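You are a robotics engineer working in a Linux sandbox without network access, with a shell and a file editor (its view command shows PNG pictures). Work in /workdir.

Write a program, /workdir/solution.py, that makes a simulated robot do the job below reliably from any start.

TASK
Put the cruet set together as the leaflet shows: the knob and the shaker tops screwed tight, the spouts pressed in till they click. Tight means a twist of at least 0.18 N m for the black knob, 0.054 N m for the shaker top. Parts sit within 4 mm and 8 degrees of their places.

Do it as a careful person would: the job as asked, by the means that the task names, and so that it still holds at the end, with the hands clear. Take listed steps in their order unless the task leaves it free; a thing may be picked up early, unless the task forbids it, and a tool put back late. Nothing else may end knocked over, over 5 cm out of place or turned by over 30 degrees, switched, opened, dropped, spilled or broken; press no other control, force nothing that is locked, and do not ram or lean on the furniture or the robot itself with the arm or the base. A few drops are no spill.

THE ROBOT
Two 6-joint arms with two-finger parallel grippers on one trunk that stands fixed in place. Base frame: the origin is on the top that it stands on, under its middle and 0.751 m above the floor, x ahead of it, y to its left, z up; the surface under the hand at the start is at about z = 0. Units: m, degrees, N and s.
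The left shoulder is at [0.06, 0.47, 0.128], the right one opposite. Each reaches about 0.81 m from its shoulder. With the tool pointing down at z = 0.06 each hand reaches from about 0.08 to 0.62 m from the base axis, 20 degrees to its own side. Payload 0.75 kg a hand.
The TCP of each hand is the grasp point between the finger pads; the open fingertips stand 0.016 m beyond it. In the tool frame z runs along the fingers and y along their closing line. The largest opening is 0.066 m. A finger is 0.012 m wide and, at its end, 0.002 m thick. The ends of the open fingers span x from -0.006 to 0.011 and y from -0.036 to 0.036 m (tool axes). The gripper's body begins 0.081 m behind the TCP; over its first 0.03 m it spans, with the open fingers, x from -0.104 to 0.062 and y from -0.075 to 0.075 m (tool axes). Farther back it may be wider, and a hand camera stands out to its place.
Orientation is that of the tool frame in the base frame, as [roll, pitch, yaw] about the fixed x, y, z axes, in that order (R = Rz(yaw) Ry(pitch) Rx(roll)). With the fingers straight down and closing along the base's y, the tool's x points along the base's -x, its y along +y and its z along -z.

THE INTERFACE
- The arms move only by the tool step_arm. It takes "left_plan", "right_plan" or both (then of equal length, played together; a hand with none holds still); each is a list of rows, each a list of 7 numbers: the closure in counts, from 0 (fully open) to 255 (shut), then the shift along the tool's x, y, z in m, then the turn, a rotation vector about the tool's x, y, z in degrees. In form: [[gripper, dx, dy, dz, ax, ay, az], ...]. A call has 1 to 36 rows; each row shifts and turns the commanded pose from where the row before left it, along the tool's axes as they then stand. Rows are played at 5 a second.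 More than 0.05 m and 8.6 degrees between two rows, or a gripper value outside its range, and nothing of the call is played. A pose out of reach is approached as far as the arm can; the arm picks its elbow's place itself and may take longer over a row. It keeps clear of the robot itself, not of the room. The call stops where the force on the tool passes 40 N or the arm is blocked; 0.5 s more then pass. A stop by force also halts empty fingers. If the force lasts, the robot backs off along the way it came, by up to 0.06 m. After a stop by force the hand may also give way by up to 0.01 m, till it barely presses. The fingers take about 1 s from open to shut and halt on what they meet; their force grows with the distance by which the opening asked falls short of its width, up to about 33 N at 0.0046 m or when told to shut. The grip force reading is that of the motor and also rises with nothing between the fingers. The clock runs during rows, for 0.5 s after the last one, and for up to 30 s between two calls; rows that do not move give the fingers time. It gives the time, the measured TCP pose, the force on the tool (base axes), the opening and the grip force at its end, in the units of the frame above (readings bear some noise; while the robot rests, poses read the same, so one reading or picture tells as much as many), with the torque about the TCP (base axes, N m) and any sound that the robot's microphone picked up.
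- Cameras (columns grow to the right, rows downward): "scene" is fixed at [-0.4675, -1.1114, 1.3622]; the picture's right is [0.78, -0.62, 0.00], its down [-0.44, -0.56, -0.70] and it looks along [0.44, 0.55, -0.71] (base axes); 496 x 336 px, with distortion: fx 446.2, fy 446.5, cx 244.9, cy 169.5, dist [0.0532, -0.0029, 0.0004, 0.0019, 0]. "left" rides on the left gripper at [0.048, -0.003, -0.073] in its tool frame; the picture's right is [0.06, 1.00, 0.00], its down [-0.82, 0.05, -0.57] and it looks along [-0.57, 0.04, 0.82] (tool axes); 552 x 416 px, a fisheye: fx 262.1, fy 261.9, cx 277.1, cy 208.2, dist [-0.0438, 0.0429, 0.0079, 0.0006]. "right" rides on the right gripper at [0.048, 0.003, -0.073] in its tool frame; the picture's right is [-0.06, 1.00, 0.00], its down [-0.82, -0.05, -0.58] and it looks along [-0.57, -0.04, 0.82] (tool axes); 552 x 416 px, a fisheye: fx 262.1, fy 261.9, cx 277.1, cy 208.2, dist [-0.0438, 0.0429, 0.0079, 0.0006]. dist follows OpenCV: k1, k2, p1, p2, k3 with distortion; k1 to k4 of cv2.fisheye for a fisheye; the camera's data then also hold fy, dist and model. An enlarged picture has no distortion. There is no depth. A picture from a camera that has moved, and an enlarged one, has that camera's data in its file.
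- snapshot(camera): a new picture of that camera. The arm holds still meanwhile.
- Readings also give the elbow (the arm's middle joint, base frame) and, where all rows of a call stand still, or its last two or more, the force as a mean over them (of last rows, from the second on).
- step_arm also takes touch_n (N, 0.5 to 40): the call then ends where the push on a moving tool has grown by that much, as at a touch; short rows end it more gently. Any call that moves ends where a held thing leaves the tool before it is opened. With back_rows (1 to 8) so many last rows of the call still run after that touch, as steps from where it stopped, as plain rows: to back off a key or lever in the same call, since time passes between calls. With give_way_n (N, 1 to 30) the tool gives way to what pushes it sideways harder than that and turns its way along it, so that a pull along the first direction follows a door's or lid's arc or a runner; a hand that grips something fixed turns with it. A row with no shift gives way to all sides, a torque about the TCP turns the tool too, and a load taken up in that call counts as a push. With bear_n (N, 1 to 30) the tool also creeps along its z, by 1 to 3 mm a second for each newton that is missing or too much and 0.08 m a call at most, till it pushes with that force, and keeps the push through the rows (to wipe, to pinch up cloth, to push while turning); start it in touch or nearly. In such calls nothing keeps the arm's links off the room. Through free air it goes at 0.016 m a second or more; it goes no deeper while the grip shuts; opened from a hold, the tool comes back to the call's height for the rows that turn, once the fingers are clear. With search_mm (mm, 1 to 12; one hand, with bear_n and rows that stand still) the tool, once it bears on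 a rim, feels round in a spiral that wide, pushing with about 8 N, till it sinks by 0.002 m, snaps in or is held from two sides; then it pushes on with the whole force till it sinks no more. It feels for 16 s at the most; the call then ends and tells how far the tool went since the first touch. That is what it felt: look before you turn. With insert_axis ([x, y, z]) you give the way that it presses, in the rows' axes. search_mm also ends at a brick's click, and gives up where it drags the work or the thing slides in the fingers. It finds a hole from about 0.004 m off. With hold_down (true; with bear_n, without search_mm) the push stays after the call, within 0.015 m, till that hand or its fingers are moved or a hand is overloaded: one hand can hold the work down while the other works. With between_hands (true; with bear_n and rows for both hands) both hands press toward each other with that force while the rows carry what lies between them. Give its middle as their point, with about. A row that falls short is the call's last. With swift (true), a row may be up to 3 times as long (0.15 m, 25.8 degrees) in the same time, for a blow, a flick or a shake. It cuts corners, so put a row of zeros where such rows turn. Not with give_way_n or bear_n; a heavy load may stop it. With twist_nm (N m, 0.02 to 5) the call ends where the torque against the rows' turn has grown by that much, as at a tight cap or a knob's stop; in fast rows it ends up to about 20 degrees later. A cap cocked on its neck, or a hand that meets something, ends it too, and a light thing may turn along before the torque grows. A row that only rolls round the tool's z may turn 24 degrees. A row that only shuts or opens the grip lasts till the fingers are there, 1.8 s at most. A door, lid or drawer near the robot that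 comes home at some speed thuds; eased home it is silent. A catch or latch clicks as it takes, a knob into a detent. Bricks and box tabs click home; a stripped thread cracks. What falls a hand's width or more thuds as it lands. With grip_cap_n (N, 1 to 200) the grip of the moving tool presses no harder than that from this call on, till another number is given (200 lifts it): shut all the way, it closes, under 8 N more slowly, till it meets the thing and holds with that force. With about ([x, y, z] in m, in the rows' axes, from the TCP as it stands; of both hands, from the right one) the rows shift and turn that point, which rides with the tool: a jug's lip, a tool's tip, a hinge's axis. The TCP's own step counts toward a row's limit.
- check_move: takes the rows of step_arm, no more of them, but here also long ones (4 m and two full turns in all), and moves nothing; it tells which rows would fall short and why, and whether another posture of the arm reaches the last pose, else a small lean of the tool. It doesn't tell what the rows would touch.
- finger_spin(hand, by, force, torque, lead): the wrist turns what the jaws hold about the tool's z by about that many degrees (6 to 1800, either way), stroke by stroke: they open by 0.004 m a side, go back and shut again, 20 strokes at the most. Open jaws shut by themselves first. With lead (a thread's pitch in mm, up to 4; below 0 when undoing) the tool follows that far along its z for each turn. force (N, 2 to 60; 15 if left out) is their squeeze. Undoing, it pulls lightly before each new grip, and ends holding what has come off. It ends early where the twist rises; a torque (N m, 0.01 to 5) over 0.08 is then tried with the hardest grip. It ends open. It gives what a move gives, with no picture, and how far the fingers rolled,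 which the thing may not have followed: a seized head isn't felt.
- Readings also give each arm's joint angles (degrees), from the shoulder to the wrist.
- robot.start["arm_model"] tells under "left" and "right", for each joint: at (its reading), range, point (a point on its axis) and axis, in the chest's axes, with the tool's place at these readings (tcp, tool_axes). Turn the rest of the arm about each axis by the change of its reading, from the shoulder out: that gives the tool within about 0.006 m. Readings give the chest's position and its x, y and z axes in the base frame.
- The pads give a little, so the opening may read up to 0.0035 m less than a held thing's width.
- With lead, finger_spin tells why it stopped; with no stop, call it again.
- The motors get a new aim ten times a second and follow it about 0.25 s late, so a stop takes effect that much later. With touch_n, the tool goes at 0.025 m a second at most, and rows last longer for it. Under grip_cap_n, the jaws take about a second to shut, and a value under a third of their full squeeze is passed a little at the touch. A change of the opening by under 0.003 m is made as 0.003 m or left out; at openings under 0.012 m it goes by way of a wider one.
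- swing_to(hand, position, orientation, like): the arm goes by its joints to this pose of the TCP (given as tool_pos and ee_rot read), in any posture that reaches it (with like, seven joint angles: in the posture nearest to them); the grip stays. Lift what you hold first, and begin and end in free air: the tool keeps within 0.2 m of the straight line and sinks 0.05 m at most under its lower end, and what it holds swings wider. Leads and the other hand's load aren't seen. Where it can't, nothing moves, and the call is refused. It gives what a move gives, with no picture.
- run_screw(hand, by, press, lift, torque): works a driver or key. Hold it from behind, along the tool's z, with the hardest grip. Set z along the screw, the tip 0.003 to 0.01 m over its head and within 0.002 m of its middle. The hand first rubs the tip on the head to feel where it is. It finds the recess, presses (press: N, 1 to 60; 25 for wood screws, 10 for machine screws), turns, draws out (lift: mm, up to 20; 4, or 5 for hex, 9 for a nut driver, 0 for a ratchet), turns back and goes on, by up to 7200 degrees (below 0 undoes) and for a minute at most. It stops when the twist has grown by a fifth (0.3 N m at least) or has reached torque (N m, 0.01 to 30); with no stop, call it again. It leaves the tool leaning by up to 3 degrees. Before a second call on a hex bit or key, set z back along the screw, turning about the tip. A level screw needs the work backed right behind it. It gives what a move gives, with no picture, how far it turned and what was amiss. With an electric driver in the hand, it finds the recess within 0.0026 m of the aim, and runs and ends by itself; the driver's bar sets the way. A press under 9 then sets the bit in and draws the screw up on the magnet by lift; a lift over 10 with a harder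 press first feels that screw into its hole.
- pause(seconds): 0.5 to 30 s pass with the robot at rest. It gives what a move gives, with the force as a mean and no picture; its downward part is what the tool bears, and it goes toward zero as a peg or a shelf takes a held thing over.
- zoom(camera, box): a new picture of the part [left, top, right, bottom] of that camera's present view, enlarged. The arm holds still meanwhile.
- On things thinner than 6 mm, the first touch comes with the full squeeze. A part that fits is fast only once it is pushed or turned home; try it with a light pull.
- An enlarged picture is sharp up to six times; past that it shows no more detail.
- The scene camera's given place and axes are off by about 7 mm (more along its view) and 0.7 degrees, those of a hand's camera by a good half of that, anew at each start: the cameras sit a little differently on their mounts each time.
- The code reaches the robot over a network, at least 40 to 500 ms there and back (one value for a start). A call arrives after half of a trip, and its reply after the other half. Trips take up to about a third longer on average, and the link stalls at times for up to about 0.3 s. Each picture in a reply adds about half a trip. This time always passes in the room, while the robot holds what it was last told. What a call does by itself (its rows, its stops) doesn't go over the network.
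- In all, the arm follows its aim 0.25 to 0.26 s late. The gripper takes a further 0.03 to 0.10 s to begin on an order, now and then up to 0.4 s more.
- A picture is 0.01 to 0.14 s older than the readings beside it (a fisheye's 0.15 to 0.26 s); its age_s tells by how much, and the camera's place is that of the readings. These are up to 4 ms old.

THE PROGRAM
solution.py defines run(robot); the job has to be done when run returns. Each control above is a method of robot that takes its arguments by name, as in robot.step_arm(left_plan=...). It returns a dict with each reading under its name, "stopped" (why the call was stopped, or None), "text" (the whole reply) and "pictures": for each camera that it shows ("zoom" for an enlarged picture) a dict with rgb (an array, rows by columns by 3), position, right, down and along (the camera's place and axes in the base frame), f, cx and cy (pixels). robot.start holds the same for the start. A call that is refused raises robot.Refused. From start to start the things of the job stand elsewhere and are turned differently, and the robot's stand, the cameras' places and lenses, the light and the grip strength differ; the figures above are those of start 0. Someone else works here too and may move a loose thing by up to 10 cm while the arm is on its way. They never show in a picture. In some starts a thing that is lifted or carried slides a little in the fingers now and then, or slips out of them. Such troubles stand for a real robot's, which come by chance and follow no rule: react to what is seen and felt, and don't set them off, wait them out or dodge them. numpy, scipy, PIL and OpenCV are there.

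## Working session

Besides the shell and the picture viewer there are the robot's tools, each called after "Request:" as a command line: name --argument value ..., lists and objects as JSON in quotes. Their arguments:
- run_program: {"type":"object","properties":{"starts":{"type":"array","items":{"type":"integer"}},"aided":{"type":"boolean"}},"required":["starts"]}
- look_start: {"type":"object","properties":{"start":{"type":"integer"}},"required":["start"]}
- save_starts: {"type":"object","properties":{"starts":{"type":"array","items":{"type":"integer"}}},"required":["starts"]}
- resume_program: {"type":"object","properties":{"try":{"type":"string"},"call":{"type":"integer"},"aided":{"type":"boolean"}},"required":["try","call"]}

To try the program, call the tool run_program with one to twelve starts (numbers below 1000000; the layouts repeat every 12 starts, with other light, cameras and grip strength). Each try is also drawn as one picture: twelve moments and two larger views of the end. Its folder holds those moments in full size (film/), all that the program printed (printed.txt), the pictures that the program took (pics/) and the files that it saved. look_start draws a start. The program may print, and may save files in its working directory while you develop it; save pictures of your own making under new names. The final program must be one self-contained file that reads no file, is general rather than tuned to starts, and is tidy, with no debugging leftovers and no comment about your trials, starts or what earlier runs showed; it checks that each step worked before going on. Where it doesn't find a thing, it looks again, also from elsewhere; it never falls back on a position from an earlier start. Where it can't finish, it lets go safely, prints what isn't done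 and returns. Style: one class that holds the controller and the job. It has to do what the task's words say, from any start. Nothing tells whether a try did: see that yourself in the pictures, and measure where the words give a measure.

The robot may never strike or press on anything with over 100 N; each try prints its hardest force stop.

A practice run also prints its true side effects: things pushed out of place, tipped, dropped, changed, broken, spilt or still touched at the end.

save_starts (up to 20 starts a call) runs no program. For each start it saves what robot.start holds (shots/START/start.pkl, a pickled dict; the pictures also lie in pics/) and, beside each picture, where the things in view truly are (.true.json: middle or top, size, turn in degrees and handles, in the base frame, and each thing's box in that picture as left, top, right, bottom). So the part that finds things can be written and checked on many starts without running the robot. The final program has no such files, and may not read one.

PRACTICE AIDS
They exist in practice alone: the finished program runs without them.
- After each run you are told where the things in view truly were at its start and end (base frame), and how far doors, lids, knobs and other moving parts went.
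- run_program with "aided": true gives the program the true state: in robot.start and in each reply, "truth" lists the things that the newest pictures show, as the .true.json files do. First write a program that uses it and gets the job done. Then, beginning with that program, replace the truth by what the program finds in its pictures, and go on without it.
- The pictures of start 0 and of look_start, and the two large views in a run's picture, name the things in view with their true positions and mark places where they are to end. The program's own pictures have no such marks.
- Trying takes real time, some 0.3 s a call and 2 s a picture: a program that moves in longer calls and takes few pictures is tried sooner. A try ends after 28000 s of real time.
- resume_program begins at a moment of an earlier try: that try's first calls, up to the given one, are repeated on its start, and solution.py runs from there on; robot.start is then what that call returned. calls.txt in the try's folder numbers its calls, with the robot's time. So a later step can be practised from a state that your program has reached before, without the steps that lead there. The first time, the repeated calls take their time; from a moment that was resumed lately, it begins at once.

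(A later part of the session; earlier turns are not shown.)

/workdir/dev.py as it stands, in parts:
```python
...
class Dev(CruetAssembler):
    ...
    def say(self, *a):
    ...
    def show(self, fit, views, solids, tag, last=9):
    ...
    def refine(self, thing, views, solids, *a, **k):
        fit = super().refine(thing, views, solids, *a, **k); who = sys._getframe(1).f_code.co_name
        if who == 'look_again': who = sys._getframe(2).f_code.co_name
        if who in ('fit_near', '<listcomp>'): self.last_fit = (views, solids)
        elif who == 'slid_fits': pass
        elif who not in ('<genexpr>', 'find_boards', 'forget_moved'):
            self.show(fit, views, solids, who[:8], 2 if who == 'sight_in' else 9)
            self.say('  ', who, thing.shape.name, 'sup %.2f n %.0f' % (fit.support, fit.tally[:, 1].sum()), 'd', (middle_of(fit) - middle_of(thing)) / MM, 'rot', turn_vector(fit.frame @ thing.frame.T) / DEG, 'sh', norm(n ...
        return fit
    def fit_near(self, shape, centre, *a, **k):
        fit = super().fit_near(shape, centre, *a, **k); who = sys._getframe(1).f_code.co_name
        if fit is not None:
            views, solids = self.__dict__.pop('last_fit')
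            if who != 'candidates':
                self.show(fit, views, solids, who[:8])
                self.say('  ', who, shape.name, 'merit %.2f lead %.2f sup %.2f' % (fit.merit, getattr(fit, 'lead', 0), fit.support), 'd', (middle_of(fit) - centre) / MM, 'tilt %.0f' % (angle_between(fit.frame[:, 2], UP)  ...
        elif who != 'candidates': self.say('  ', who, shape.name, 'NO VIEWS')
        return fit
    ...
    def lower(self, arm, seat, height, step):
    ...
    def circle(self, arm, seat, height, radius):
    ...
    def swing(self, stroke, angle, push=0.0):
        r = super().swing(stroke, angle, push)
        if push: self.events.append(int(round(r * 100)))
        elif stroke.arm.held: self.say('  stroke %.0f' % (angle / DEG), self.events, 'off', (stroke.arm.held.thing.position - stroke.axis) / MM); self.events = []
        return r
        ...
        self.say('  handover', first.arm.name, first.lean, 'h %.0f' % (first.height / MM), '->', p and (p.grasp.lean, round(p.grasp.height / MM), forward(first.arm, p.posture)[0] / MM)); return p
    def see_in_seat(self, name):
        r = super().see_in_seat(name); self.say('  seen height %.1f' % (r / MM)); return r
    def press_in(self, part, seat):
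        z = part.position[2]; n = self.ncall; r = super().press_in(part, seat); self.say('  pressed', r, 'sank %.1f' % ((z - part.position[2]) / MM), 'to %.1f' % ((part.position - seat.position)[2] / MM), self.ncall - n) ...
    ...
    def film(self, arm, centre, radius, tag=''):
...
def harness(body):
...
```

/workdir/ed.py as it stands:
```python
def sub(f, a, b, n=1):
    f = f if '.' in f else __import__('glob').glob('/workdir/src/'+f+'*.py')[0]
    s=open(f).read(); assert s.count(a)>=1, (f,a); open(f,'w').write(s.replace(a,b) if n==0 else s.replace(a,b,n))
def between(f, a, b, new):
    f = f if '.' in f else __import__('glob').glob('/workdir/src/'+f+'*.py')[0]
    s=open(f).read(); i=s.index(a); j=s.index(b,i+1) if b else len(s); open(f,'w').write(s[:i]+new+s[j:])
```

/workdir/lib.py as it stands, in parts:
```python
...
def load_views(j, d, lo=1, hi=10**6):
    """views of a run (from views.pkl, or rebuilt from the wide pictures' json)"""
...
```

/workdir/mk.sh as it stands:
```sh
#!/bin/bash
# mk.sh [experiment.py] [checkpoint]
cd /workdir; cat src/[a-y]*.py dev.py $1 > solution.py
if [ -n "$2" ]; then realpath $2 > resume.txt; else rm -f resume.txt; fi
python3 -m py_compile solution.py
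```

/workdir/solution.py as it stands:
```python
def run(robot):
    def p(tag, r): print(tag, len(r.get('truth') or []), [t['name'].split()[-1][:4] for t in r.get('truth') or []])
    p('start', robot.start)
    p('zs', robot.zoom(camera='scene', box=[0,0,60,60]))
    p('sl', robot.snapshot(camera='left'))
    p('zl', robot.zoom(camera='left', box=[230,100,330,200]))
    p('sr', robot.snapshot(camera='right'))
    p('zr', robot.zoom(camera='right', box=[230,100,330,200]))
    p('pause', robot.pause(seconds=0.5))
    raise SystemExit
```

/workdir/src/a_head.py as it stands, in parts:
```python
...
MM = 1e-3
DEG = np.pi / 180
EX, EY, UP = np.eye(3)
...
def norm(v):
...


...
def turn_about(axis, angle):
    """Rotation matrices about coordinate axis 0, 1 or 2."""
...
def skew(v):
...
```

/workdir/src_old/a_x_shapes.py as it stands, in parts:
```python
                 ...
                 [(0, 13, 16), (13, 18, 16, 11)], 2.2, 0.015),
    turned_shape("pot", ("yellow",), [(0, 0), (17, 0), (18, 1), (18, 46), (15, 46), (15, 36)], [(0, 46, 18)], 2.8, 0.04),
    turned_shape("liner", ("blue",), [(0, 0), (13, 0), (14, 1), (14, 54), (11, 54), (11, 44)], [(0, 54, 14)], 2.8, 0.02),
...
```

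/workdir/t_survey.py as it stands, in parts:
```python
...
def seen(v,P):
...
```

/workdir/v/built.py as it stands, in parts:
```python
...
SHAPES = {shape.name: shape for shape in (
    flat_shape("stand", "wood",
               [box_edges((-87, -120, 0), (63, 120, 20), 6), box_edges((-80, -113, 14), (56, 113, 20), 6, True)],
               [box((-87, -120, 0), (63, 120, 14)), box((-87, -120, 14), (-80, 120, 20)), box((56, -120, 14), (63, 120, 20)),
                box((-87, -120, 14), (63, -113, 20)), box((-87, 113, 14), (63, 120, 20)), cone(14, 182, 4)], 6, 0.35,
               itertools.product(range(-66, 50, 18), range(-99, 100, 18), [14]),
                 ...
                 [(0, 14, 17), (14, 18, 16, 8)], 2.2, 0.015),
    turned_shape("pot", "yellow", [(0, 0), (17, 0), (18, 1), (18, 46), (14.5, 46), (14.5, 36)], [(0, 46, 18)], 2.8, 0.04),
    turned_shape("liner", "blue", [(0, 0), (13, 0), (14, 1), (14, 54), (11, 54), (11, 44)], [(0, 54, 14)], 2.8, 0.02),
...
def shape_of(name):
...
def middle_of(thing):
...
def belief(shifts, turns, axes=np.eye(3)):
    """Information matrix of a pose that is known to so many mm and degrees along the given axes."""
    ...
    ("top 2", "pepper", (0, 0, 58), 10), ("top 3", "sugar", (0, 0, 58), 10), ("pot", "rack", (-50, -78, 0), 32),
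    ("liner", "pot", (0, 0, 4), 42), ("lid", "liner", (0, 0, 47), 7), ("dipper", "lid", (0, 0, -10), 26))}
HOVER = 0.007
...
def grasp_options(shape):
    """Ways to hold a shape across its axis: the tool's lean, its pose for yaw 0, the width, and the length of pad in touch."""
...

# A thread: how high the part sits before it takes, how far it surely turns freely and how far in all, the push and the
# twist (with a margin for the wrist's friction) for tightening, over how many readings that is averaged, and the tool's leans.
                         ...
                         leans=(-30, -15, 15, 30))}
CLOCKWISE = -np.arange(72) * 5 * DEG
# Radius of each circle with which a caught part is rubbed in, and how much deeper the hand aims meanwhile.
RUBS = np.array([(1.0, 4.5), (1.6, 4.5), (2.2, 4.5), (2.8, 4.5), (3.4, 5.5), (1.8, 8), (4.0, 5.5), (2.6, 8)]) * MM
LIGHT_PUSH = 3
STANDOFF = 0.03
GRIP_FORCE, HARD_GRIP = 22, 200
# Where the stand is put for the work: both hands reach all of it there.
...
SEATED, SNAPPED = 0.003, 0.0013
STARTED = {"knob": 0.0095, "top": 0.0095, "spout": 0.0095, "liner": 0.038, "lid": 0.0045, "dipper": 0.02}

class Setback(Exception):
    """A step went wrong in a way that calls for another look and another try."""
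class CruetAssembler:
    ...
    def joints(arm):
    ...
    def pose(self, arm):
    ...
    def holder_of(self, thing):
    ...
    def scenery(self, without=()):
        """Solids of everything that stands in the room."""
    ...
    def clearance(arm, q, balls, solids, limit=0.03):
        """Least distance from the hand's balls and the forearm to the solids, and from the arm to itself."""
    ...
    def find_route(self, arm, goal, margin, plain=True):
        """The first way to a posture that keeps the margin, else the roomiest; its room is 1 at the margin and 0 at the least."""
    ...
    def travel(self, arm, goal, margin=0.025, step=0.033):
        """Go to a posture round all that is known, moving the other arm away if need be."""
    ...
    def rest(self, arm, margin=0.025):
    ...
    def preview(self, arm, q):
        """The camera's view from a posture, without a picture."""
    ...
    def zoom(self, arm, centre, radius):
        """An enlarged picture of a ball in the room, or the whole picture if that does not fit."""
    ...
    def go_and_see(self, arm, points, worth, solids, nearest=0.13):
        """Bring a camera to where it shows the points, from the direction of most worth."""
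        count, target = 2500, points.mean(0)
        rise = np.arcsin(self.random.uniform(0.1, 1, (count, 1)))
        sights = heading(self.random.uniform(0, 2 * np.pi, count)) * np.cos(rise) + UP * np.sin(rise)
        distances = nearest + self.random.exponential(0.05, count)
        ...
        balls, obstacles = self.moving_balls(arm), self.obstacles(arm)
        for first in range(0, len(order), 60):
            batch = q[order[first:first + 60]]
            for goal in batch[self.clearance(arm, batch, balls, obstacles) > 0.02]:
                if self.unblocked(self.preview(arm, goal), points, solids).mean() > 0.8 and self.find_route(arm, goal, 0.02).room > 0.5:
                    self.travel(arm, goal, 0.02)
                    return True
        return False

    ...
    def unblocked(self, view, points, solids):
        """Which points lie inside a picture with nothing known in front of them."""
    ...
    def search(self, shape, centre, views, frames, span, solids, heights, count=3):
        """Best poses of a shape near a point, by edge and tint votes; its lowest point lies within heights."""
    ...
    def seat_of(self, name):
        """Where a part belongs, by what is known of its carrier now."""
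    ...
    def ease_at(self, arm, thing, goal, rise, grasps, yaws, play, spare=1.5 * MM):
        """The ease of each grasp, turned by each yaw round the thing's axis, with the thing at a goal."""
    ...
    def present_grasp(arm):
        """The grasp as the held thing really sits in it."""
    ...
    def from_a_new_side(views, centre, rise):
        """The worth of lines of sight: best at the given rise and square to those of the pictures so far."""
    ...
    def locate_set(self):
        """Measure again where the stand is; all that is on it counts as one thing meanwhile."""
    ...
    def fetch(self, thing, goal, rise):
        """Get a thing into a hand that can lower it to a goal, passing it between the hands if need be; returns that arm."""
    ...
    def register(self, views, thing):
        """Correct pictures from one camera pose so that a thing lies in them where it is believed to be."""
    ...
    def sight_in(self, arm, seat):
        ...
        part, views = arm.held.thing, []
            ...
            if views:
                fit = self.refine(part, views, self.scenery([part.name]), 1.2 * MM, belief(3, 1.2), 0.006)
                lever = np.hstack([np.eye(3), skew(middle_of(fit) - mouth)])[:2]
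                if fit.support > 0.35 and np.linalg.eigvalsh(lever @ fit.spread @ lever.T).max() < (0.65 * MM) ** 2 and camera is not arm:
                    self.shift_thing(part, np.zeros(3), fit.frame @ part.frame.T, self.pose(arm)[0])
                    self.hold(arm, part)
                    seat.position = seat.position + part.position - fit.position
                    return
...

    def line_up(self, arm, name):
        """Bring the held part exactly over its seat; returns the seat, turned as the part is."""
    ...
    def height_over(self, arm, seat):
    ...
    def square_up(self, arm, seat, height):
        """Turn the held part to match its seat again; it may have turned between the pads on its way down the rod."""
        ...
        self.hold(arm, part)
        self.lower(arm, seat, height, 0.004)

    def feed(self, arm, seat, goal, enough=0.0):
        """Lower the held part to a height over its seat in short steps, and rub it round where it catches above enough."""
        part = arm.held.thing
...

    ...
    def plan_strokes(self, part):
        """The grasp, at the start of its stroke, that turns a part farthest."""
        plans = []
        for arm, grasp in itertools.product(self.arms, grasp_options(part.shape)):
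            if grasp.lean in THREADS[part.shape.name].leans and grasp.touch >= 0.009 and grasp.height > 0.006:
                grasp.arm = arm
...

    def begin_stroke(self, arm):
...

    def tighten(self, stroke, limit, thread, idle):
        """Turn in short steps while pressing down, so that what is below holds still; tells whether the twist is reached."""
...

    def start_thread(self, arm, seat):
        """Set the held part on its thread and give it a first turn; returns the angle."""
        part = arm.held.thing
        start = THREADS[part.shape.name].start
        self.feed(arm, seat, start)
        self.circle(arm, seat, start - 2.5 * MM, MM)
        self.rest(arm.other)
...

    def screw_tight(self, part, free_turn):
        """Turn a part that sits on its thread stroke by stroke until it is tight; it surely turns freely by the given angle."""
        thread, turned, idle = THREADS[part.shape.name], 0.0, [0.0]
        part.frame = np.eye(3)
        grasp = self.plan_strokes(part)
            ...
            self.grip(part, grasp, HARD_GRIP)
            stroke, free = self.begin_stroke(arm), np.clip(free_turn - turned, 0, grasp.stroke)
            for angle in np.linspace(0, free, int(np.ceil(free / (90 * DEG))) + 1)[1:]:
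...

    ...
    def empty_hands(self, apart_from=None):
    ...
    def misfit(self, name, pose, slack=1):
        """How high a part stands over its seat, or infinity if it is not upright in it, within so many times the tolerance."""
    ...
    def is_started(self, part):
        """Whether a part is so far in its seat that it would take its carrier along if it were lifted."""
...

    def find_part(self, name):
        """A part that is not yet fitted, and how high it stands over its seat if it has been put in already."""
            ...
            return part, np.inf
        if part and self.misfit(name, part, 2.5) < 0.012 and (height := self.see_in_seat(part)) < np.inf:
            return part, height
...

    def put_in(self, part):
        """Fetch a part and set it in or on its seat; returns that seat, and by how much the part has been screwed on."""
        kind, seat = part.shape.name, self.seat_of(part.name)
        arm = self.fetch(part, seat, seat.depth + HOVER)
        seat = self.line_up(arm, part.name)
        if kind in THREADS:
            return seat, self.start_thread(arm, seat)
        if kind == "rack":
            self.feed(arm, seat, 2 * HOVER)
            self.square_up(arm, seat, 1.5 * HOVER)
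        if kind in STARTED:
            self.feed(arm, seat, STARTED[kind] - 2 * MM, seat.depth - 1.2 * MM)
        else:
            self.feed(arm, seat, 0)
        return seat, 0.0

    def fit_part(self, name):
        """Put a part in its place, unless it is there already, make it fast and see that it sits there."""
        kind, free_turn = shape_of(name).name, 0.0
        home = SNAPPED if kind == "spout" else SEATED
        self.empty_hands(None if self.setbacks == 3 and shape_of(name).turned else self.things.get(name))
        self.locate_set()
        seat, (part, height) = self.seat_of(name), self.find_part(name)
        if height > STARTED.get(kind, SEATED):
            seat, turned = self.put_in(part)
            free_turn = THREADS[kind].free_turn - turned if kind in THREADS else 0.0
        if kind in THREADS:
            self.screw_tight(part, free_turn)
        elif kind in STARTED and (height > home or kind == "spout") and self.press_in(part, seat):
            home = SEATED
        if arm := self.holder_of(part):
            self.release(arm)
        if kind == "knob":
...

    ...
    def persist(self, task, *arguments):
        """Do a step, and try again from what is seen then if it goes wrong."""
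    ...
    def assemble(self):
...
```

```bash
cd /workdir
python3 - <<'E'
from ed import *
sub('a_x','''("liner", "pot", (0, 0, 4), 42)''','''("liner", "pot", (0, 0, 5), 41)''')
sub('a_x','(18, 46), (14.5, 46), (14.5, 36)]','(18, 46), (15, 46), (15, 36)]')
between('a_x','# A thread: how high','CLOCKWISE =','''# A thread: how high the part sits before it takes, its turn from there to the seat, how much further it is turned because
# its carrier turns along, the push and the twist (with a margin for the wrist's friction) for tightening, the turn between
# readings of the twist, over how many of them it is averaged, the tool's leans, and the length of pad that may touch.
THREADS = {"knob": Record(start=0.007, full_turn=2160 * DEG, extra_turn=-np.inf, push=12, twist=0.32, step=16 * DEG, readings=1,
                          leans=(-30, -15, 0, 15, 30), touch=(8.5 * MM, 16 * MM)),
           "top": Record(start=0.0065, full_turn=720 * DEG, extra_turn=290 * DEG, push=19, twist=0.08, step=30 * DEG, readings=3,
                         leans=(-30, -15, 15, 30), touch=(7.5 * MM, 9.5 * MM))}
''')
between('a_x','# Radius of each circle','LIGHT_PUSH','''# Radius of each circle with which a caught part is rubbed in, and how much deeper the hand aims meanwhile.
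RUBS = np.array([(1.0, 4.5), (1.6, 4.5), (2.2, 4.5), (2.8, 4.5), (3.4, 5.5), (1.8, 8), (4.0, 5.5), (2.6, 8)]) * MM
# The liner binds in the pot unless it is turned just so: the angles at which it is tried before each rub.
TRIAL_TURNS = np.array([10, -10, 3, 13, -7, 0, 10, -10]) * DEG
''')
sub('a_x','"liner": 0.038','"liner": 0.039')

sub('g_s','''        plans = []
        for arm, grasp in itertools.product(self.arms, grasp_options(part.shape)):
            if grasp.lean in THREADS[part.shape.name].leans and grasp.touch >= 0.009 and grasp.height > 0.006:''','''        plans, thread = [], THREADS[part.shape.name]
        for arm, grasp in itertools.product(self.arms, grasp_options(part.shape)):
            if grasp.lean in thread.leans and thread.touch[0] < grasp.touch < thread.touch[1] and grasp.height > 0.006:''')
between('g_s','    def tighten','    def start_thread','''    def tighten(self, stroke, due, limit, thread, idle):
        """Turn in short steps while pressing down, so that what is below resists; tells whether the twist is reached when due."""
        twists, step = [0.0] * thread.readings, thread.step / 2
        self.swing(stroke, stroke.angle, thread.push)
        while stroke.angle < limit - 4 * DEG:
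            twists = twists[1:] + [self.swing(stroke, min(stroke.angle + step, limit), thread.push) - idle]
            step = thread.step / (2 if twists[-1] > 0.08 and stroke.angle >= due else 1)
            if np.mean(twists) >= thread.twist and stroke.angle >= due:
                return True
        return False

''')
between('g_s','    def screw_tight','        part.frame = np.eye(3)','''    def screw_tight(self, part, to_go, doubt):
        """Turn a part on its thread stroke by stroke until it is tight; the angle to its seat is known within the doubt."""
        thread, turned, idle = THREADS[part.shape.name], 0.0, [0.0]
''')
between('g_s','            stroke, free = self.begin_stroke(arm)','                break\n','''            stroke, free = self.begin_stroke(arm), np.clip(to_go - doubt - 60 * DEG - turned, 0, grasp.stroke)
            for angle in np.linspace(0, free, int(np.ceil(free / (90 * DEG))) + 1)[1:]:
                idle.append(self.swing(stroke, angle, 0.4 * thread.push))
            due = to_go + doubt + thread.extra_turn - turned
            tight = free < grasp.stroke - 25 * DEG and self.tighten(stroke, due, grasp.stroke, thread, np.median(idle))
            turned += stroke.angle
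            self.swing(stroke, stroke.angle)
            if tight or turned > to_go + doubt + 900 * DEG:
''')

between('f_h','    def feed','    def press_in','''    def try_turned(self, arm, seat, frame, height):
        """Lift the held part to a height over its seat and give it another attitude there, if the hand has room for that."""
        goal = Record(position=seat.position, frame=frame)
        if np.isfinite(self.ease_at(arm, arm.held.thing, goal, height, [self.present_grasp(arm)], [0.0], RELEASE_PLAY, 0)[0]).all():
            for seat.frame in (seat.frame, frame):
                self.lower(arm, seat, height, 0.004)

    def feed(self, arm, seat, goal, enough=0.0):
        """Lower the held part to a height over its seat in short steps, and rub it round where it catches above enough."""
        part, frame = arm.held.thing, seat.frame
        while (height := self.height_over(arm, seat)) > goal + 2 * MM:
            stride = 0.009 if height > seat.depth - 0.02 else 0.014
            caught = self.lower(arm, seat, max(height - stride, goal - 2.5 * MM), 0.004) > 2.2 * MM
            height = self.height_over(arm, seat)
            for (radius, deeper), angle in zip(RUBS, TRIAL_TURNS):
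                if caught and height > goal + 2 * MM:
                    if part.name == "liner":
                        self.try_turned(arm, seat, frame @ turn_about(2, angle), height + 1.5 * MM)
                    self.circle(arm, seat, height - deeper, radius)
                    caught = self.height_over(arm, seat) > max(height - 2.2 * MM, goal + 2 * MM)
            if caught and self.height_over(arm, seat) > max(goal + 2 * MM, enough):
                raise Setback("the %s does not go into its place" % part.name)
            if caught:
                return
            if height < seat.depth - 2 * MM:
                offset = part.position - seat.position
                seat.position += 0.5 * (offset - seat.frame[:, 2] * (offset @ seat.frame[:, 2]))

''')
sub('f_h','''            for seat.frame in (seat.frame, frame):
                self.lower(arm, seat, height, 0.004)
''','''            self.lower(arm, seat, height, 0.004)
            seat.frame = frame
            self.lower(arm, seat, height, 0.004)
''')
sub('f_h','''                fit = self.refine(part, views, self.scenery([part.name]), 1.2 * MM, belief(3, 1.2), 0.006)
                lever = np.hstack([np.eye(3), skew(middle_of(fit) - mouth)])[:2]
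                if fit.support > 0.35 and np.linalg''','''                fit = self.refine(part, views, self.scenery([part.name]), 1.2 * MM, belief(3, 1.2), 0.006)
                if fit.support < 0.64 and part.shape.turned and camera is not arm:
                    wide = self.refine(part, views, self.scenery([part.name]), 2 * MM, belief(9, 3), 0.016)
                    fit = wide if wide.support > fit.support + 0.04 else fit
                lever = np.hstack([np.eye(3), skew(middle_of(fit) - mouth)])[:2]
                if fit.support > (0.53 if part.shape.turned else 0.4) and np.linalg''')

between('h_j','    def see_in_seat','    def find_part','''    def fit_in_seat(self, part, seat, views):
        """The best fit of a part that stands in its seat at any height."""
        solids, heights = self.scenery([part.name]), np.arange(0, STARTED.get(part.shape.name, 0) + 0.008, 0.006)
        fits = [self.refine(Record(shape=part.shape, position=seat.position + height * UP, frame=seat.frame),
                            views, solids, 1.2 * MM, belief((1, 1, 4), 2), 0.004) for height in heights]
        return max(fits, key=lambda fit: fit.tally.sum(0) @ [1, -0.55, 0])

    def see_in_seat(self, part):
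        """Measure from the side how high a part stands over its seat; infinity if it is not seen upright in it."""
        name, seat, views = part.name, self.seat_of(part.name), []
        camera = max(self.arms, key=lambda arm: norm(self.pose(arm)[0] - seat.position))
        top = seat.position + (part.shape.height + np.clip(part.position[2] - seat.position[2], 0, seat.depth)) * UP
        mouth = seat.position + min(seat.depth, part.shape.height) * UP
        points, solids = np.linspace(mouth + 0.002 * UP, top + 0.002 * UP, 6), self.scenery([name, seat.carrier.name, "stand"])
        marks = [seat.carrier] * (name != "knob") + [self.things[other] for other in self.fitted[::-1]]
        for look in range(3):
            if look and not self.go_and_see(camera, points, self.from_a_new_side(views, top, 0.3), solids, 0.2):
                camera = camera.other
            elif self.unblocked(self.preview(camera, self.joints(camera)), points, solids).mean() > 0.8:
                pictures = [self.zoom(camera, (mouth + top) / 2, max(norm(top - mouth) / 2 + 0.015, part.shape.reach, 0.036))]
                views += next(filter(None, (self.register(pictures, mark) for mark in marks)), [])
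            if views:
                fit = self.fit_in_seat(part, seat, views)
                height = self.misfit(name, fit)
                if fit.support > 0.52 and height > -0.005 and (height < SEATED or len(views) > 1):
                    if height < np.inf:
                        part.position, part.frame = seat.position + height * seat.frame[:, 2], seat.frame
                    return height
        return np.inf

''')
sub('h_j','''        if part and self.misfit(name, part, 2.5) < 0.012 and (height''','''        if part and (self.misfit(name, part, 2.5) < 0.012 or self.is_started(part)) and (height''')
between('h_j','    def put_in','        if arm := self.holder_of(part):','''    def put_in(self, part):
        """Fetch a part and lower it into its seat as far as it goes without force; returns that seat and the height over it."""
        kind, seat = part.shape.name, self.seat_of(part.name)
        arm = self.fetch(part, seat, seat.depth + HOVER)
        seat = self.line_up(arm, part.name)
        if kind == "rack":
            self.feed(arm, seat, 2 * HOVER)
            self.square_up(arm, seat, 1.5 * HOVER)
        if kind in THREADS:
            self.feed(arm, seat, THREADS[kind].start)
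        elif kind == "spout":
            self.feed(arm, seat, STARTED[kind] - 2 * MM, seat.depth - 1.2 * MM)
        else:
            self.feed(arm, seat, 0, STARTED.get(kind, 0))
        return seat, self.height_over(arm, seat)

    def fit_part(self, name):
        """Put a part in its place, unless it is there already, make it fast and see that it sits there."""
        kind = shape_of(name).name
        home, thread = SNAPPED if kind == "spout" else SEATED, THREADS.get(kind)
        self.empty_hands(None if self.setbacks == 3 and shape_of(name).turned else self.things.get(name))
        self.locate_set()
        seat, (part, height) = self.seat_of(name), self.find_part(name)
        if height > STARTED.get(kind, SEATED):
            seat, height = self.put_in(part)
        if thread and (arm := self.holder_of(part)):
            self.screw_tight(part, thread.full_turn - self.start_thread(arm, seat), 0.0)
        elif thread:
            self.screw_tight(part, *np.array([max(height, 0), 2 * MM]) * thread.full_turn / thread.start)
        elif kind in STARTED and (height > home or kind == "spout") and self.press_in(part, seat):
            home = SEATED
''')
sub('g_s','''        """Set the held part on its thread and give it a first turn; returns the angle."""
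        part = arm.held.thing
        start = THREADS[part.shape.name].start
        self.feed(arm, seat, start)
        self.circle(arm, seat, start - 2.5 * MM, MM)''','''        """Settle the held part on its thread and give it a first turn; returns the angle."""
        part = arm.held.thing
        self.circle(arm, seat, THREADS[part.shape.name].start - 2.5 * MM, MM)''')
sub('b_m','''        for first in range(0, len(order), 60):
            batch = q[order[first:first + 60]]
            for goal in batch[self.clearance(arm, batch, balls, obstacles) > 0.02]:
                if self.unblocked(self.preview(arm, goal), points, solids).mean() > 0.8 and self.find_route(arm, goal, 0.02).room > 0.5:
                    self.travel(arm, goal, 0.02)
                    return True
        return False''','''        batches = (q[order[first:first + 60]] for first in range(0, len(order), 60))
        goals = (goal for batch in batches for goal in batch[self.clearance(arm, batch, balls, obstacles) > 0.02]
                 if self.unblocked(self.preview(arm, goal), points, solids).mean() > 0.8)
        for plain, goal in zip([True] * 12 + [False] * 2 + [True] * 12, goals):
            if self.find_route(arm, goal, 0.02, plain).room > 0.5 * plain:
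                self.travel(arm, goal, 0.02)
                return True
        return False''')
sub('dev.py',"elif who == 'slid_fits': pass","elif who in ('slid_fits', 'fit_in_seat'): pass")
sub('dev.py',"    def fit_near(self","""    def fit_in_seat(self, part, seat, views):
        fit = super().fit_in_seat(part, seat, views); self.__dict__.pop('last_fit', None); self.show(fit, views, self.scenery([part.name]), 'see_in')
        self.say('   see_in_seat', part.shape.name, 'sup %.2f n %.0f' % (fit.support, fit.tally[:, 1].sum()), 'd', (fit.position - seat.position) / MM); return fit
    def fit_near(self""")
sub('dev.py',"if push: self.events.append(int(round(r * 100)))","if push: self.events.append(int(round(r * 100))); self.fz = self.reply[stroke.arm.name + '_ft_force'][2]")
sub('dev.py',"/ MM); self.events = []","/ MM, 'Fz', getattr(self, 'fz', 0)); self.events = []")
E
grep -n "def turn_about" -A12 src/a_head.py; python3 -V; grep -n "find_leaflet" -A32 src/c_where.py | head -60
```

```text
90:def turn_about(axis, angle):
91-    """Rotation matrices about coordinate axis 0, 1 or 2."""
92-    cos, sin = np.cos(angle), np.sin(angle)
93-    matrix = np.zeros(np.shape(angle) + (3, 3))
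94-    i, j = (axis + 1) % 3, (axis + 2) % 3
95-    matrix[..., axis, axis] = 1
96-    matrix[..., i, i] = matrix[..., j, j] = cos
97-    matrix[..., j, i], matrix[..., i, j] = sin, -sin
98-    return matrix
99-
100-
101-def turn_onto(a, b):
102-    """The shortest rotation that takes direction a to direction b."""
Python 3.13.15
216:    def find_leaflet(self, marks, views):
217-        """A solid for the leaning leaflet and the room behind it, from the landmarks on its face and its bright paper."""
218-        marks = marks[(marks[:, 2] > 0.02) & (marks[:, 0] > 0.42) & (norm(marks[:, :2]) < 0.9)]
219-        frames = turn_about(2, np.arange(-45, 46) * DEG) @ turn_about(1, LEAFLET_LEAN)
220-        depths = marks @ frames[:, :, 0].T
221-        level = abs(depths[:, None] - depths) < 0.003
222-        if len(marks) == 0 or level.sum(1).max() < 8:
223-            return UNSEEN[2:]
224-        mark, k = np.unravel_index(level.sum(1).argmax(), depths.shape)
225-        face = marks[level[mark, :, k]] @ frames[k] / MM
226-        depth, across = np.median(face[:, 0]), np.median(face[:, 1]) + np.arange(-450, 451, 5)
227-        foot = depth * np.tan(LEAFLET_LEAN)
228-        strip = np.array(list(itertools.product([depth], across, foot + np.arange(15, 120, 15)))) * MM @ frames[k].T
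229-        paper = np.zeros(len(strip))
230-        for view in views:
231-            bright = self.tones(self.sample(view.rgb, project(view, strip)[None])[0])[:, 0] - view.arm.light[0] > -0.6
232-            paper += (bright - 0.6) * self.unblocked(view, strip, ROBOT_SOLIDS)
233-        fill = np.convolve(np.sign(paper).reshape(len(across), -1).sum(1), np.ones(LEAFLET_WIDTH // 5), "same")
234-        middles = across[fill > fill.max() - 10]
235-        solid = box((depth - 2, middles.min() - LEAFLET_WIDTH / 2 - 5, foot), (depth + 200, middles.max() + LEAFLET_WIDTH / 2 + 5, foot + 315))
236-        return placed_solids([solid], np.zeros(3), frames[k])
```

```bash
cd /workdir; cat > t_a.py <<'E'
from lib import *
import re,collections
res=collections.defaultdict(list)
for r in sys.argv[1:]:
    d='runs/'+r; cks=sorted(glob.glob(d+'/ck_*')); name=None; seen=set()
    for l in open(d+'/out.txt'):
        m=re.search(r'===== (.*) \d$',l)
        if m: name=m[1]
        m=re.match(r'\[(\d+) .*see_in_seat (\w+) sup (\S+) n \d+ d \[(.*?)\]',l)
        if not m or m[1] in seen: continue
        seen.add(m[1]); call=int(m[1]); j=ck([k for k in cks if int(k.split('ck_')[1][:4])>=call][0]); 
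        if name in j.fitted: j.fitted.remove(name)
        v=load_views(j,d,call,call); seat=j.seat_of(name); part=Record(name=name,shape=shape_of(name))
        marks=[seat.carrier]*(name!='knob')+[j.things[o] for o in j.fitted[::-1]]
        t=time.time(); v=next(filter(None,(j.register(v,k) for k in marks)),[])
        if not v: res[m[2]].append('none'); continue
        f=j.fit_in_seat(part,seat,v); res[m[2]].append('%.1f/%.2f(%s)'%((f.position-seat.position)[2]/MM,f.support,m[4].split()[-1]))
for k,v in res.items(): print(k,*v)
for g in grasp_options(SHAPES['top']):
    if abs(g.lean) in(15,30) and .0075<g.touch<.0095: print(g.lean,g.height,g.touch)
for g in grasp_options(SHAPES['knob']):
    if abs(g.lean) in(0,15,30) and .0085<g.touch: print(g.lean,g.height,g.touch,end=';')
E
python3 t_a.py 053_start48 053_start49 052_start44
cat > xf.py <<'E'
def body(self):
    self.persist(self.survey)
    try:
        s = self.fixtures[-1]; F = s[3:12].reshape(3, 3); c = s[:3] - F[:, 0] * s[12]
        for arm in self.arms:
            if self.go_and_see(arm, c - F[:, 0] * .01 + np.array([[0, 0, 0], [0, .01, 0]]), lambda sights: -8 * sights @ F[:, 0], self.scenery(), 0.3):
                self.film(arm, c + F[:, 1] * .1, .14, 'leaf'); self.film(arm, c - F[:, 1] * .1, .14, 'leaf'); self.rest(arm); break
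    except Exception: self.say('CRASH', traceback.format_exc()[-700:])
    self.survey = lambda: None
    self.assemble()
_ck = Dev.checkpoint
def ck(self, tag):
    s = self.__dict__.pop('survey', None); _ck(self, tag)
Dev.checkpoint = ck
run = harness(body)
E
./mk.sh xf.py
```

```text
rack 1.1/0.76(1.1) 1.8/0.82(1.7) 0.2/0.82(0.2)
stem -0.3/0.85(-0.3) 0.6/0.81(0.5) 0.5/0.84(0.3)
collar 0.3/0.85(0.2) 0.2/0.89(0.) -0.2/0.83(-0.2)
knob -0.4/0.80(-0.4) -0.3/0.83(-0.3) -1.3/0.75(-1.4)
oil -0.2/0.77(-0.2) 0.0/0.72(-0.1) -0.6/0.80(-0.7)
vinegar 0.2/0.78(-0.) -0.5/0.73(-0.6) -0.2/0.67(-0.2)
spout -1.5/0.78(-1.9) 0.6/0.79(0.3) 0.6/0.78(0.5) 0.1/0.69(0.7) 0.0/0.76(0.1) 0.4/0.76(-0.2)
salt -0.4/0.66(-0.4) -0.9/0.66(-0.9) -0.6/0.68(-0.7)
pepper -0.6/0.68(-0.6) -1.1/0.69(-1.1) -1.0/0.72(-1.1)
sugar -0.8/0.75(-0.8) -0.6/0.72(-0.7) -0.7/0.72(-0.7)
top -0.5/0.83(-2.5) 0.4/0.80(0.4) -0.7/0.88(-0.7) -0.7/0.82(-1.7) -0.8/0.87(-0.4) -1.2/0.82(1.3) -0.3/0.87(-0.8) -0.4/0.89(-2.8) -1.5/0.72(-0.3) -2.3/0.87(-3.5)
pot 0.2/0.80(0.2) -0.5/0.81(-0.4) -0.0/0.81(-0.)
liner 22.8/0.75(-11.8) 23.0/0.84(-12.3) 21.7/0.88(-11.7) 0.1/0.83(1.2) 0.7/0.83(2.1)
lid -3.6/0.37(7.7) -3.6/0.50(-3.7) 4.0/0.32(-9.5) 0.5/0.29(-2.3) 0.5/0.37(-2.2) 1.5/0.92(2.6) 0.8/0.92(0.8) 1.4/0.80(2.1) 0.4/0.79(2.3)
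dipper 0.3/0.85(0.4) 0.7/0.28(-13.8) -2.1/0.08(-13.8) 1.7/0.29(-13.8) 1.2/0.30(-13.7) 1.7/0.33(-13.8) 0.2/0.87(0.3) 0.4/0.77(0.7)
-30 0.015 0.008
-30 0.009800000000000001 0.009000000000000001
-15 0.015 0.009000000000000001
-15 0.009800000000000001 0.008
15 0.015 0.009000000000000001
15 0.009800000000000001 0.008
30 0.009800000000000001 0.009000000000000001
-30 0.028 0.011;-30 0.025 0.01;-30 0.025 0.014;-30 0.022 0.013000000000000001;-30 0.022 0.015;-30 0.019 0.015;-30 0.019 0.015;-30 0.016 0.015;-30 0.016 0.012;-15 0.031 0.009000000000000001;-15 0.028 0.012;-15 0.025 0.009000000000000001;-15 0.025 0.015;-15 0.022 0.012;-15 0.022 0.015;-15 0.019 0.015;-15 0.019 0.014;-15 0.016 0.015;-15 0.016 0.011;0 0.031 0.009000000000000001;0 0.028 0.012;0 0.025 0.009000000000000001;0 0.025 0.015;0 0.022 0.012;0 0.022 0.015;0 0.019 0.015;0 0.019 0.014;0 0.016 0.015;0 0.016 0.011;15 0.031 0.009000000000000001;15 0.028 0.012;15 0.025 0.009000000000000001;15 0.025 0.015;15 0.022 0.012;15 0.022 0.015;15 0.019 0.015;15 0.019 0.014;15 0.016 0.015;15 0.016 0.011;30 0.031 0.01;30 0.028 0.013000000000000001;30 0.025 0.01;30 0.025 0.015;30 0.022 0.013000000000000001;30 0.022 0.015;30 0.019 0.015;30 0.019 0.015;30 0.016 0.015;30 0.016 0.012;
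```

```bash
cd /workdir; sed -n 1,215p src/c_where.py
```

```text
    # ------------------------------------------------------------------ finding things

    def measure_light(self, views):
        for arm in self.arms:
            tones = np.vstack([self.tones(view.rgb[::4, ::4]).reshape(-1, 3) for view in views if view.arm is arm])
            arm.light = np.median(tones[tones[:, 0] > np.percentile(tones[:, 0], 80)], 0)

    def best_views(self, views, centre, solids, count, radius=0.015):
        """The nearest pictures that show a place, from different sides if possible."""
        if not views:
            return []
        points = centre + radius * np.vstack([heading(np.arange(5) * 0.4 * np.pi), UP])
        worth = np.array([self.unblocked(view, points, solids).mean() ** 2 / norm(centre - view.centre) for view in views])
        sights, chosen = unit([view.centre - centre for view in views]), []
        while len(chosen) < count and worth.max() > 0.2:
            best = worth.argmax()
            chosen.append(views[best])
            worth *= 1 - 0.5 * np.exp(-(angle_between(sights, sights[best]) / (25 * DEG)) ** 2)
            worth[best] = 0
        return chosen

    def tint_share(self, thing, views, solids):
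        """How well the pictures show a shape's colours on its surface, and other colours round it."""
        shape, sums = thing.shape, np.full((2, 2), [0.0, 1e-9])
        points, normals = thing.position + shape.skin[:, :3] @ thing.frame.T, shape.skin[:, 3:6] @ thing.frame.T
        for view in views:
            facing = dot(unit(view.centre - points), normals)
            shown = facing > 0.25
            shown[shown] = self.unblocked(view, points[shown], solids)
            if shown.any():
                around = heading(np.arange(12) * np.pi / 6) @ frame_along(middle_of(thing) - view.centre).T
                girth = ((points - middle_of(thing)) @ around.T).max(0)[:, None] + 0.007
                both = np.vstack([points[shown], middle_of(thing) + around * girth])
                tones = self.tones(self.sample(view.rgb, project(view, both)[None])[0])
                match = np.array([self.tint_match(view, tones, tint) for tint in shape.tints])
                area = (facing * shape.skin[:, 6])[shown]
                sums[0] += np.choose(shape.skin[shown, 7].astype(int), match[:, :-12]) @ area, area.sum()
                sums[1] += match[-1, -12:].mean(), 1
        inside, outside = sums[:, 0] / sums[:, 1]
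        return max(inside - 0.6 * outside * (shape.turned and shape.tints[-1] != "metal"), 0)

    @staticmethod
    def silhouette(view, solids):
        """A mask of the pixels that small solids cover."""
        mask = np.zeros(view.rgb.shape[:2], np.uint8)
        for solid in solids:
            rim = heading(np.arange(16) * np.pi / 8)
            points = np.vstack([np.sign(rim) * solid[12:15] + rim * radius + end * solid[14] * UP
                                for end, radius in zip((-1, 1), solid[15:])]) @ solid[3:12].reshape(3, 3).T + solid[:3]
            if (unit(points - view.centre) @ view.frame[:, 2] > 0.2).all():
                cv2.fillConvexPoly(mask, cv2.convexHull(np.int32(project(view, points))), 1)
        return cv2.dilate(mask, np.ones((5, 5), np.uint8))

    def table_grid(self, views, area=WORK_AREA, known=()):
        """A grid over the table, with the colour that each picture shows at each point unless a known thing explains it."""
        points = np.stack(np.meshgrid(np.arange(*area[:2], GRID_STEP), np.arange(*area[2:], GRID_STEP),
                                      GRID_LEVELS, indexing="ij"), -1)
        known, seen = np.vstack([ROBOT_SOLIDS[3:]] + [self.solids_of(self.things[name]) for name in known]), []
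        for view in views:
            coarse = points[1::3, 1::3, 1:2]
            clear = self.unblocked(view, coarse.reshape(-1, 3), ROBOT_SOLIDS[1:]).reshape(coarse.shape[:3])
            clear = np.pad(np.kron(clear, np.ones((3, 3, 1), np.float32)), ((0, 2), (0, 2), (0, 0)))
            weight = ndimage.minimum_filter(clear, (3, 3, 1))[:len(points), :points.shape[1]]
            weight = np.float32(weight / norm(points - view.centre) ** 2 * (norm(points - view.centre) < 0.6))
            pixels = project(view, points).reshape(len(points), -1, 2)
            weight *= self.sample(self.silhouette(view, known), pixels).reshape(weight.shape) == 0
            seen.append((view, weight, self.sample(view.rgb, pixels).reshape(points.shape)[weight > 0]))
        return Record(points=points, seen=seen, votes={})

    def tint_votes(self, grid, tint):
        """For each grid point, how much the pictures agree that it has a colour."""
        if tint not in grid.votes:
            total, weights = np.zeros((2,) + grid.points.shape[:3], np.float32)
            for view, weight, colours in grid.seen:
                total[weight > 0] += weight[weight > 0] * self.tint_match(view, self.tones(colours), tint)
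                weights += weight
            grid.votes[tint] = total / (weights + 12)
        return grid.votes[tint]

    def find_boards(self, grid):
        """The two boards show as light rectangles on the dark table; their outlines tell which is which."""
        light = np.minimum(self.tint_votes(grid, "board")[..., 0], 0.5) - 0.3
        marks = np.arange(-40, 41) * GRID_STEP
        cells = np.stack(np.meshgrid(marks, marks, [0.005], indexing="ij"), -1)[:, :, 0]
        frames, fits = turn_about(2, np.arange(0, 180, 1.5) * DEG), {}
        for name in BOARDS:
            shape, fits[name] = SHAPES[name], []
            masks = [np.clip(0.5 - solid_distance(shape.solids[0], cells @ frame) / GRID_STEP, 0, 1) for frame in frames]
            scores = np.array([cv2.filter2D(light, -1, mask, borderType=cv2.BORDER_CONSTANT) for mask in masks])
            for _ in BOARDS:
                k, *cell = np.unravel_index(scores.argmax(), scores.shape)
                centre = grid.points[tuple(cell)][0] * [1, 1, 0]
                views = self.best_views([entry[0] for entry in grid.seen], centre + 0.01 * UP, ROBOT_SOLIDS, 7, 0.1)
                guesses = [Record(shape=shape, position=centre, frame=frame) for frame in frames[k] @ turn_about(2, np.arange(4) * np.pi / 2)]
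                fits[name].append(max((self.refine(guess, views, ROBOT_SOLIDS, 0.004, LEVEL, 0.025) for guess in guesses),
                                      key=lambda fit: fit.support))
                scores[:, norm(grid.points[:, :, 0] - centre) < 0.25] = -np.inf
        pairs = [pair for pair in itertools.product(*fits.values()) if norm(pair[0].position - pair[1].position) > 0.15]
        for name, fit in zip(BOARDS, max(pairs, key=lambda pair: pair[0].support + pair[1].support)):
            fit.name, self.things[name] = name, fit

    def standing_out(self, grid, tint, height, inside, gap):
        """For each grid point, how much more of a tint a footprint shows than the band round it, on any side."""
        votes = self.tint_votes(grid, tint)[..., abs(GRID_LEVELS - 0.005 - height).argmin()]
        band = abs(gap - 0.012) < 0.006
        sides = [band & (FOOTPRINT @ way > 0.7 * norm(FOOTPRINT)) for way in heading(np.arange(6) * np.pi / 3)]
        own, *around = (cv2.filter2D(votes, -1, np.float32(mask / mask.sum()), borderType=cv2.BORDER_REPLICATE)
                        for mask in [inside] + sides)
        return own - 0.35 * np.mean(around, 0) - 0.45 * np.max(around, 0)

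    def footprint_scores(self, shape, grid):
        """For each way in which a shape may rest, a score for each grid point and the height of the shape's middle."""
        if not shape.turned:
            votes = self.tint_votes(grid, shape.tints[0])[..., abs(GRID_LEVELS - 0.005 - shape.skin[0, 2]).argmin()]
            votes = votes * (distance_to(self.fixtures, grid.points[:, :, 0], 0.02) > 0.015)
            return [ndimage.gaussian_filter(votes, 0.3 * shape.reach / GRID_STEP)], [shape.middle[2]]
        size, lying = shape.solids[:, 15:].max(), []
        floors, gap = np.array([0, SOCKET_FLOOR - 0.005][:1 + (shape.name == "dipper")]), norm(FOOTPRINT) - size
        scores = [self.standing_out(grid, shape.tints[-1], floor + shape.skin[:, 2].mean(), gap < 0, gap) for floor in floors]
        for frame in attitudes([90], 15):
            local = FOOTPRINT @ frame + shape.middle
            gap = distance_to(shape.solids, local, 0.03)
            masks = [(gap < MM) & (abs(local[..., 2:] - shape.skin[shape.skin[:, 7] == k, 2]).min(-1) < GRID_STEP)
                     for k in range(len(shape.tints))]
            lying.append(sum(self.standing_out(grid, tint, size, mask, gap) * mask.sum()
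                             for tint, mask in zip(shape.tints, masks)) / np.sum(masks))
        return scores + [np.max(lying, 0)], np.r_[floors + shape.middle[2], size]

    def proposals(self, shape, grid):
        """Likely places of a shape's middle, the best first."""
        scores, middles = self.footprint_scores(shape, grid)
        points = grid.points[None, :, :, 0] * [1, 1, 0] + np.multiply.outer(middles, UP)[:, None, None] + 0.005 * UP
        scores = np.array(scores) * (distance_to(np.vstack([ROBOT_SOLIDS[1:], self.fixtures]), points * [1, 1, 0.5], 0.02) > 0.015)
        if shape.turned:
            scores *= distance_to(self.scenery(BOARDS), points, 0.004) > 0.002
        while scores.max() > 0.03:
            best = np.unravel_index(scores.argmax(), scores.shape)
            yield points[best]
            near = norm(points - points[best]) < max(0.6 * shape.reach, 0.02)
            scores[near] *= 0.75
            scores[best[0], near[best[0]]] = 0

    def fit_near(self, shape, centre, views, solids, frames, span):
        """The best fit of a shape that rests near a point; its merit tells how sure the pictures make it."""
        views = self.best_views(views, centre, solids, 5 if shape.turned else 7, 0.5 * shape.reach)
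        if not views:
            return None
        levels = np.arange(-0.001, max(centre[2] * shape.turned, 0.025), 0.002)
        columns = centre * [1, 1, 0] + np.multiply.outer((0.3, 1), shape.reach * heading(np.arange(8) * np.pi / 4)).reshape(-1, 1, 3)
        ground = ((distance_to(solids, columns + levels[:, None] * UP, 0.001) < 0) * (levels + 0.001)).max(1)
        fits = [self.refine(guess, views, solids, 1.1 * shape.spacing, LOOSE if shape.turned else LEVEL)
                for guess in self.search(shape, centre, views, frames, span, solids, (ground.min(), ground.max()))]
        best = max(fits, key=lambda fit: self.judge(fit, views, solids))
        if shape.turned:
            other = Record(shape=shape, position=best.position, frame=best.frame)
            self.turn_over(other)
            other = self.refine(other, views, solids, 1.1 * shape.spacing)
            self.judge(other, views, solids)
            best, other = sorted((best, other), key=lambda fit: -self.evidence(fit))
            best.lead = self.evidence(best) - self.evidence(other)
        return best

    @staticmethod
    def evidence(fit):
        """What speaks for a fit against its reverse: each edge found counts for it, each edge missed counts against it."""
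        found, expected, _ = fit.tally.sum(0)
        return 60 * fit.merit + found - 0.66 * expected

    def judge(self, fit, views, solids):
        """Give a fit its merit, by outline, colour and contact with the ground."""
        shape = fit.shape
        gap = distance_to(solids, fit.position + shape.edges[:, :3] @ fit.frame.T, 0.02).min()
        gap = max(abs(gap), self.overlap(fit, solids)) * shape.turned
        coverage = min(1.0, fit.sightings / min(2.5, 0.7 * len(views)))
        fit.merit = fit.support * np.sqrt(self.tint_share(fit, views, solids) * coverage) / (1 + (gap / 0.007) ** 2)
        return fit.merit

    @staticmethod
    def convinces(fit):
        """Whether a fit to close pictures surely shows its thing; a clear outline makes up for a dull colour."""
        return fit.merit > (0.27 if fit.support > 0.6 else 0.35) or fit.support > TOLD_BY_OUTLINE.get(fit.shape.name, 1)

    @staticmethod
    def overlap(thing, solids):
        """How deep a thing reaches into solids."""
        balls = thing.shape.balls
        return (balls[:, 3] - distance_to(solids, thing.position + balls[:, :3] @ thing.frame.T, 0.02)).max()

    def candidates(self, shape, wanted, grid, sure):
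        """Fits of a shape at the likeliest places, until enough of them are sure."""
        views, solids, found = [entry[0] for entry in grid.seen], self.scenery(), []
        frames = LOOSE_ATTITUDES if shape.turned else turn_about(2, np.arange(0, 360, 4) * DEG)
        for place in itertools.islice(self.proposals(shape, grid), 6 + 3 * wanted if shape.turned else 4):
            if any(fit.merit > SURE and norm(middle_of(fit) - place) < shape.reach for fit in found):
                continue
            fit = self.fit_near(shape, place, views, solids, frames, max(0.011, 0.4 * shape.reach))
            found += [fit] if fit else []
            if sum(fit.merit > sure for fit in found) >= wanted + (shape.name in ("spout", "top")):
                break
        return found

    def find_things(self, names, grid, sure, refuted):
        """Look for things anywhere in a grid's pictures; the best fits take their places first, unsure ones after a close look."""
        shapes = [shape_of(name).name for name in names]
        fits = [fit for kind in dict.fromkeys(shapes) for fit in self.candidates(SHAPES[kind], shapes.count(kind), grid, sure)]
        for fit in sorted(fits, key=lambda fit: -fit.merit):
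            fit.name = next((name for name in names if shape_of(name) is fit.shape and name not in self.things), None)
            tried = [norm(middle_of(fit) - place) for shape, place in refuted if shape is fit.shape]
            if fit.name and fit.merit > DOUBTFUL and len(tried) < 4 and min(tried, default=1) > 0.008 \
                    and self.overlap(fit, self.scenery()) < 0.007:
                self.things[fit.name] = fit
                if fit.merit < sure and not self.inspect(fit):
                    refuted.append((fit.shape, middle_of(self.things.pop(fit.name))))
```

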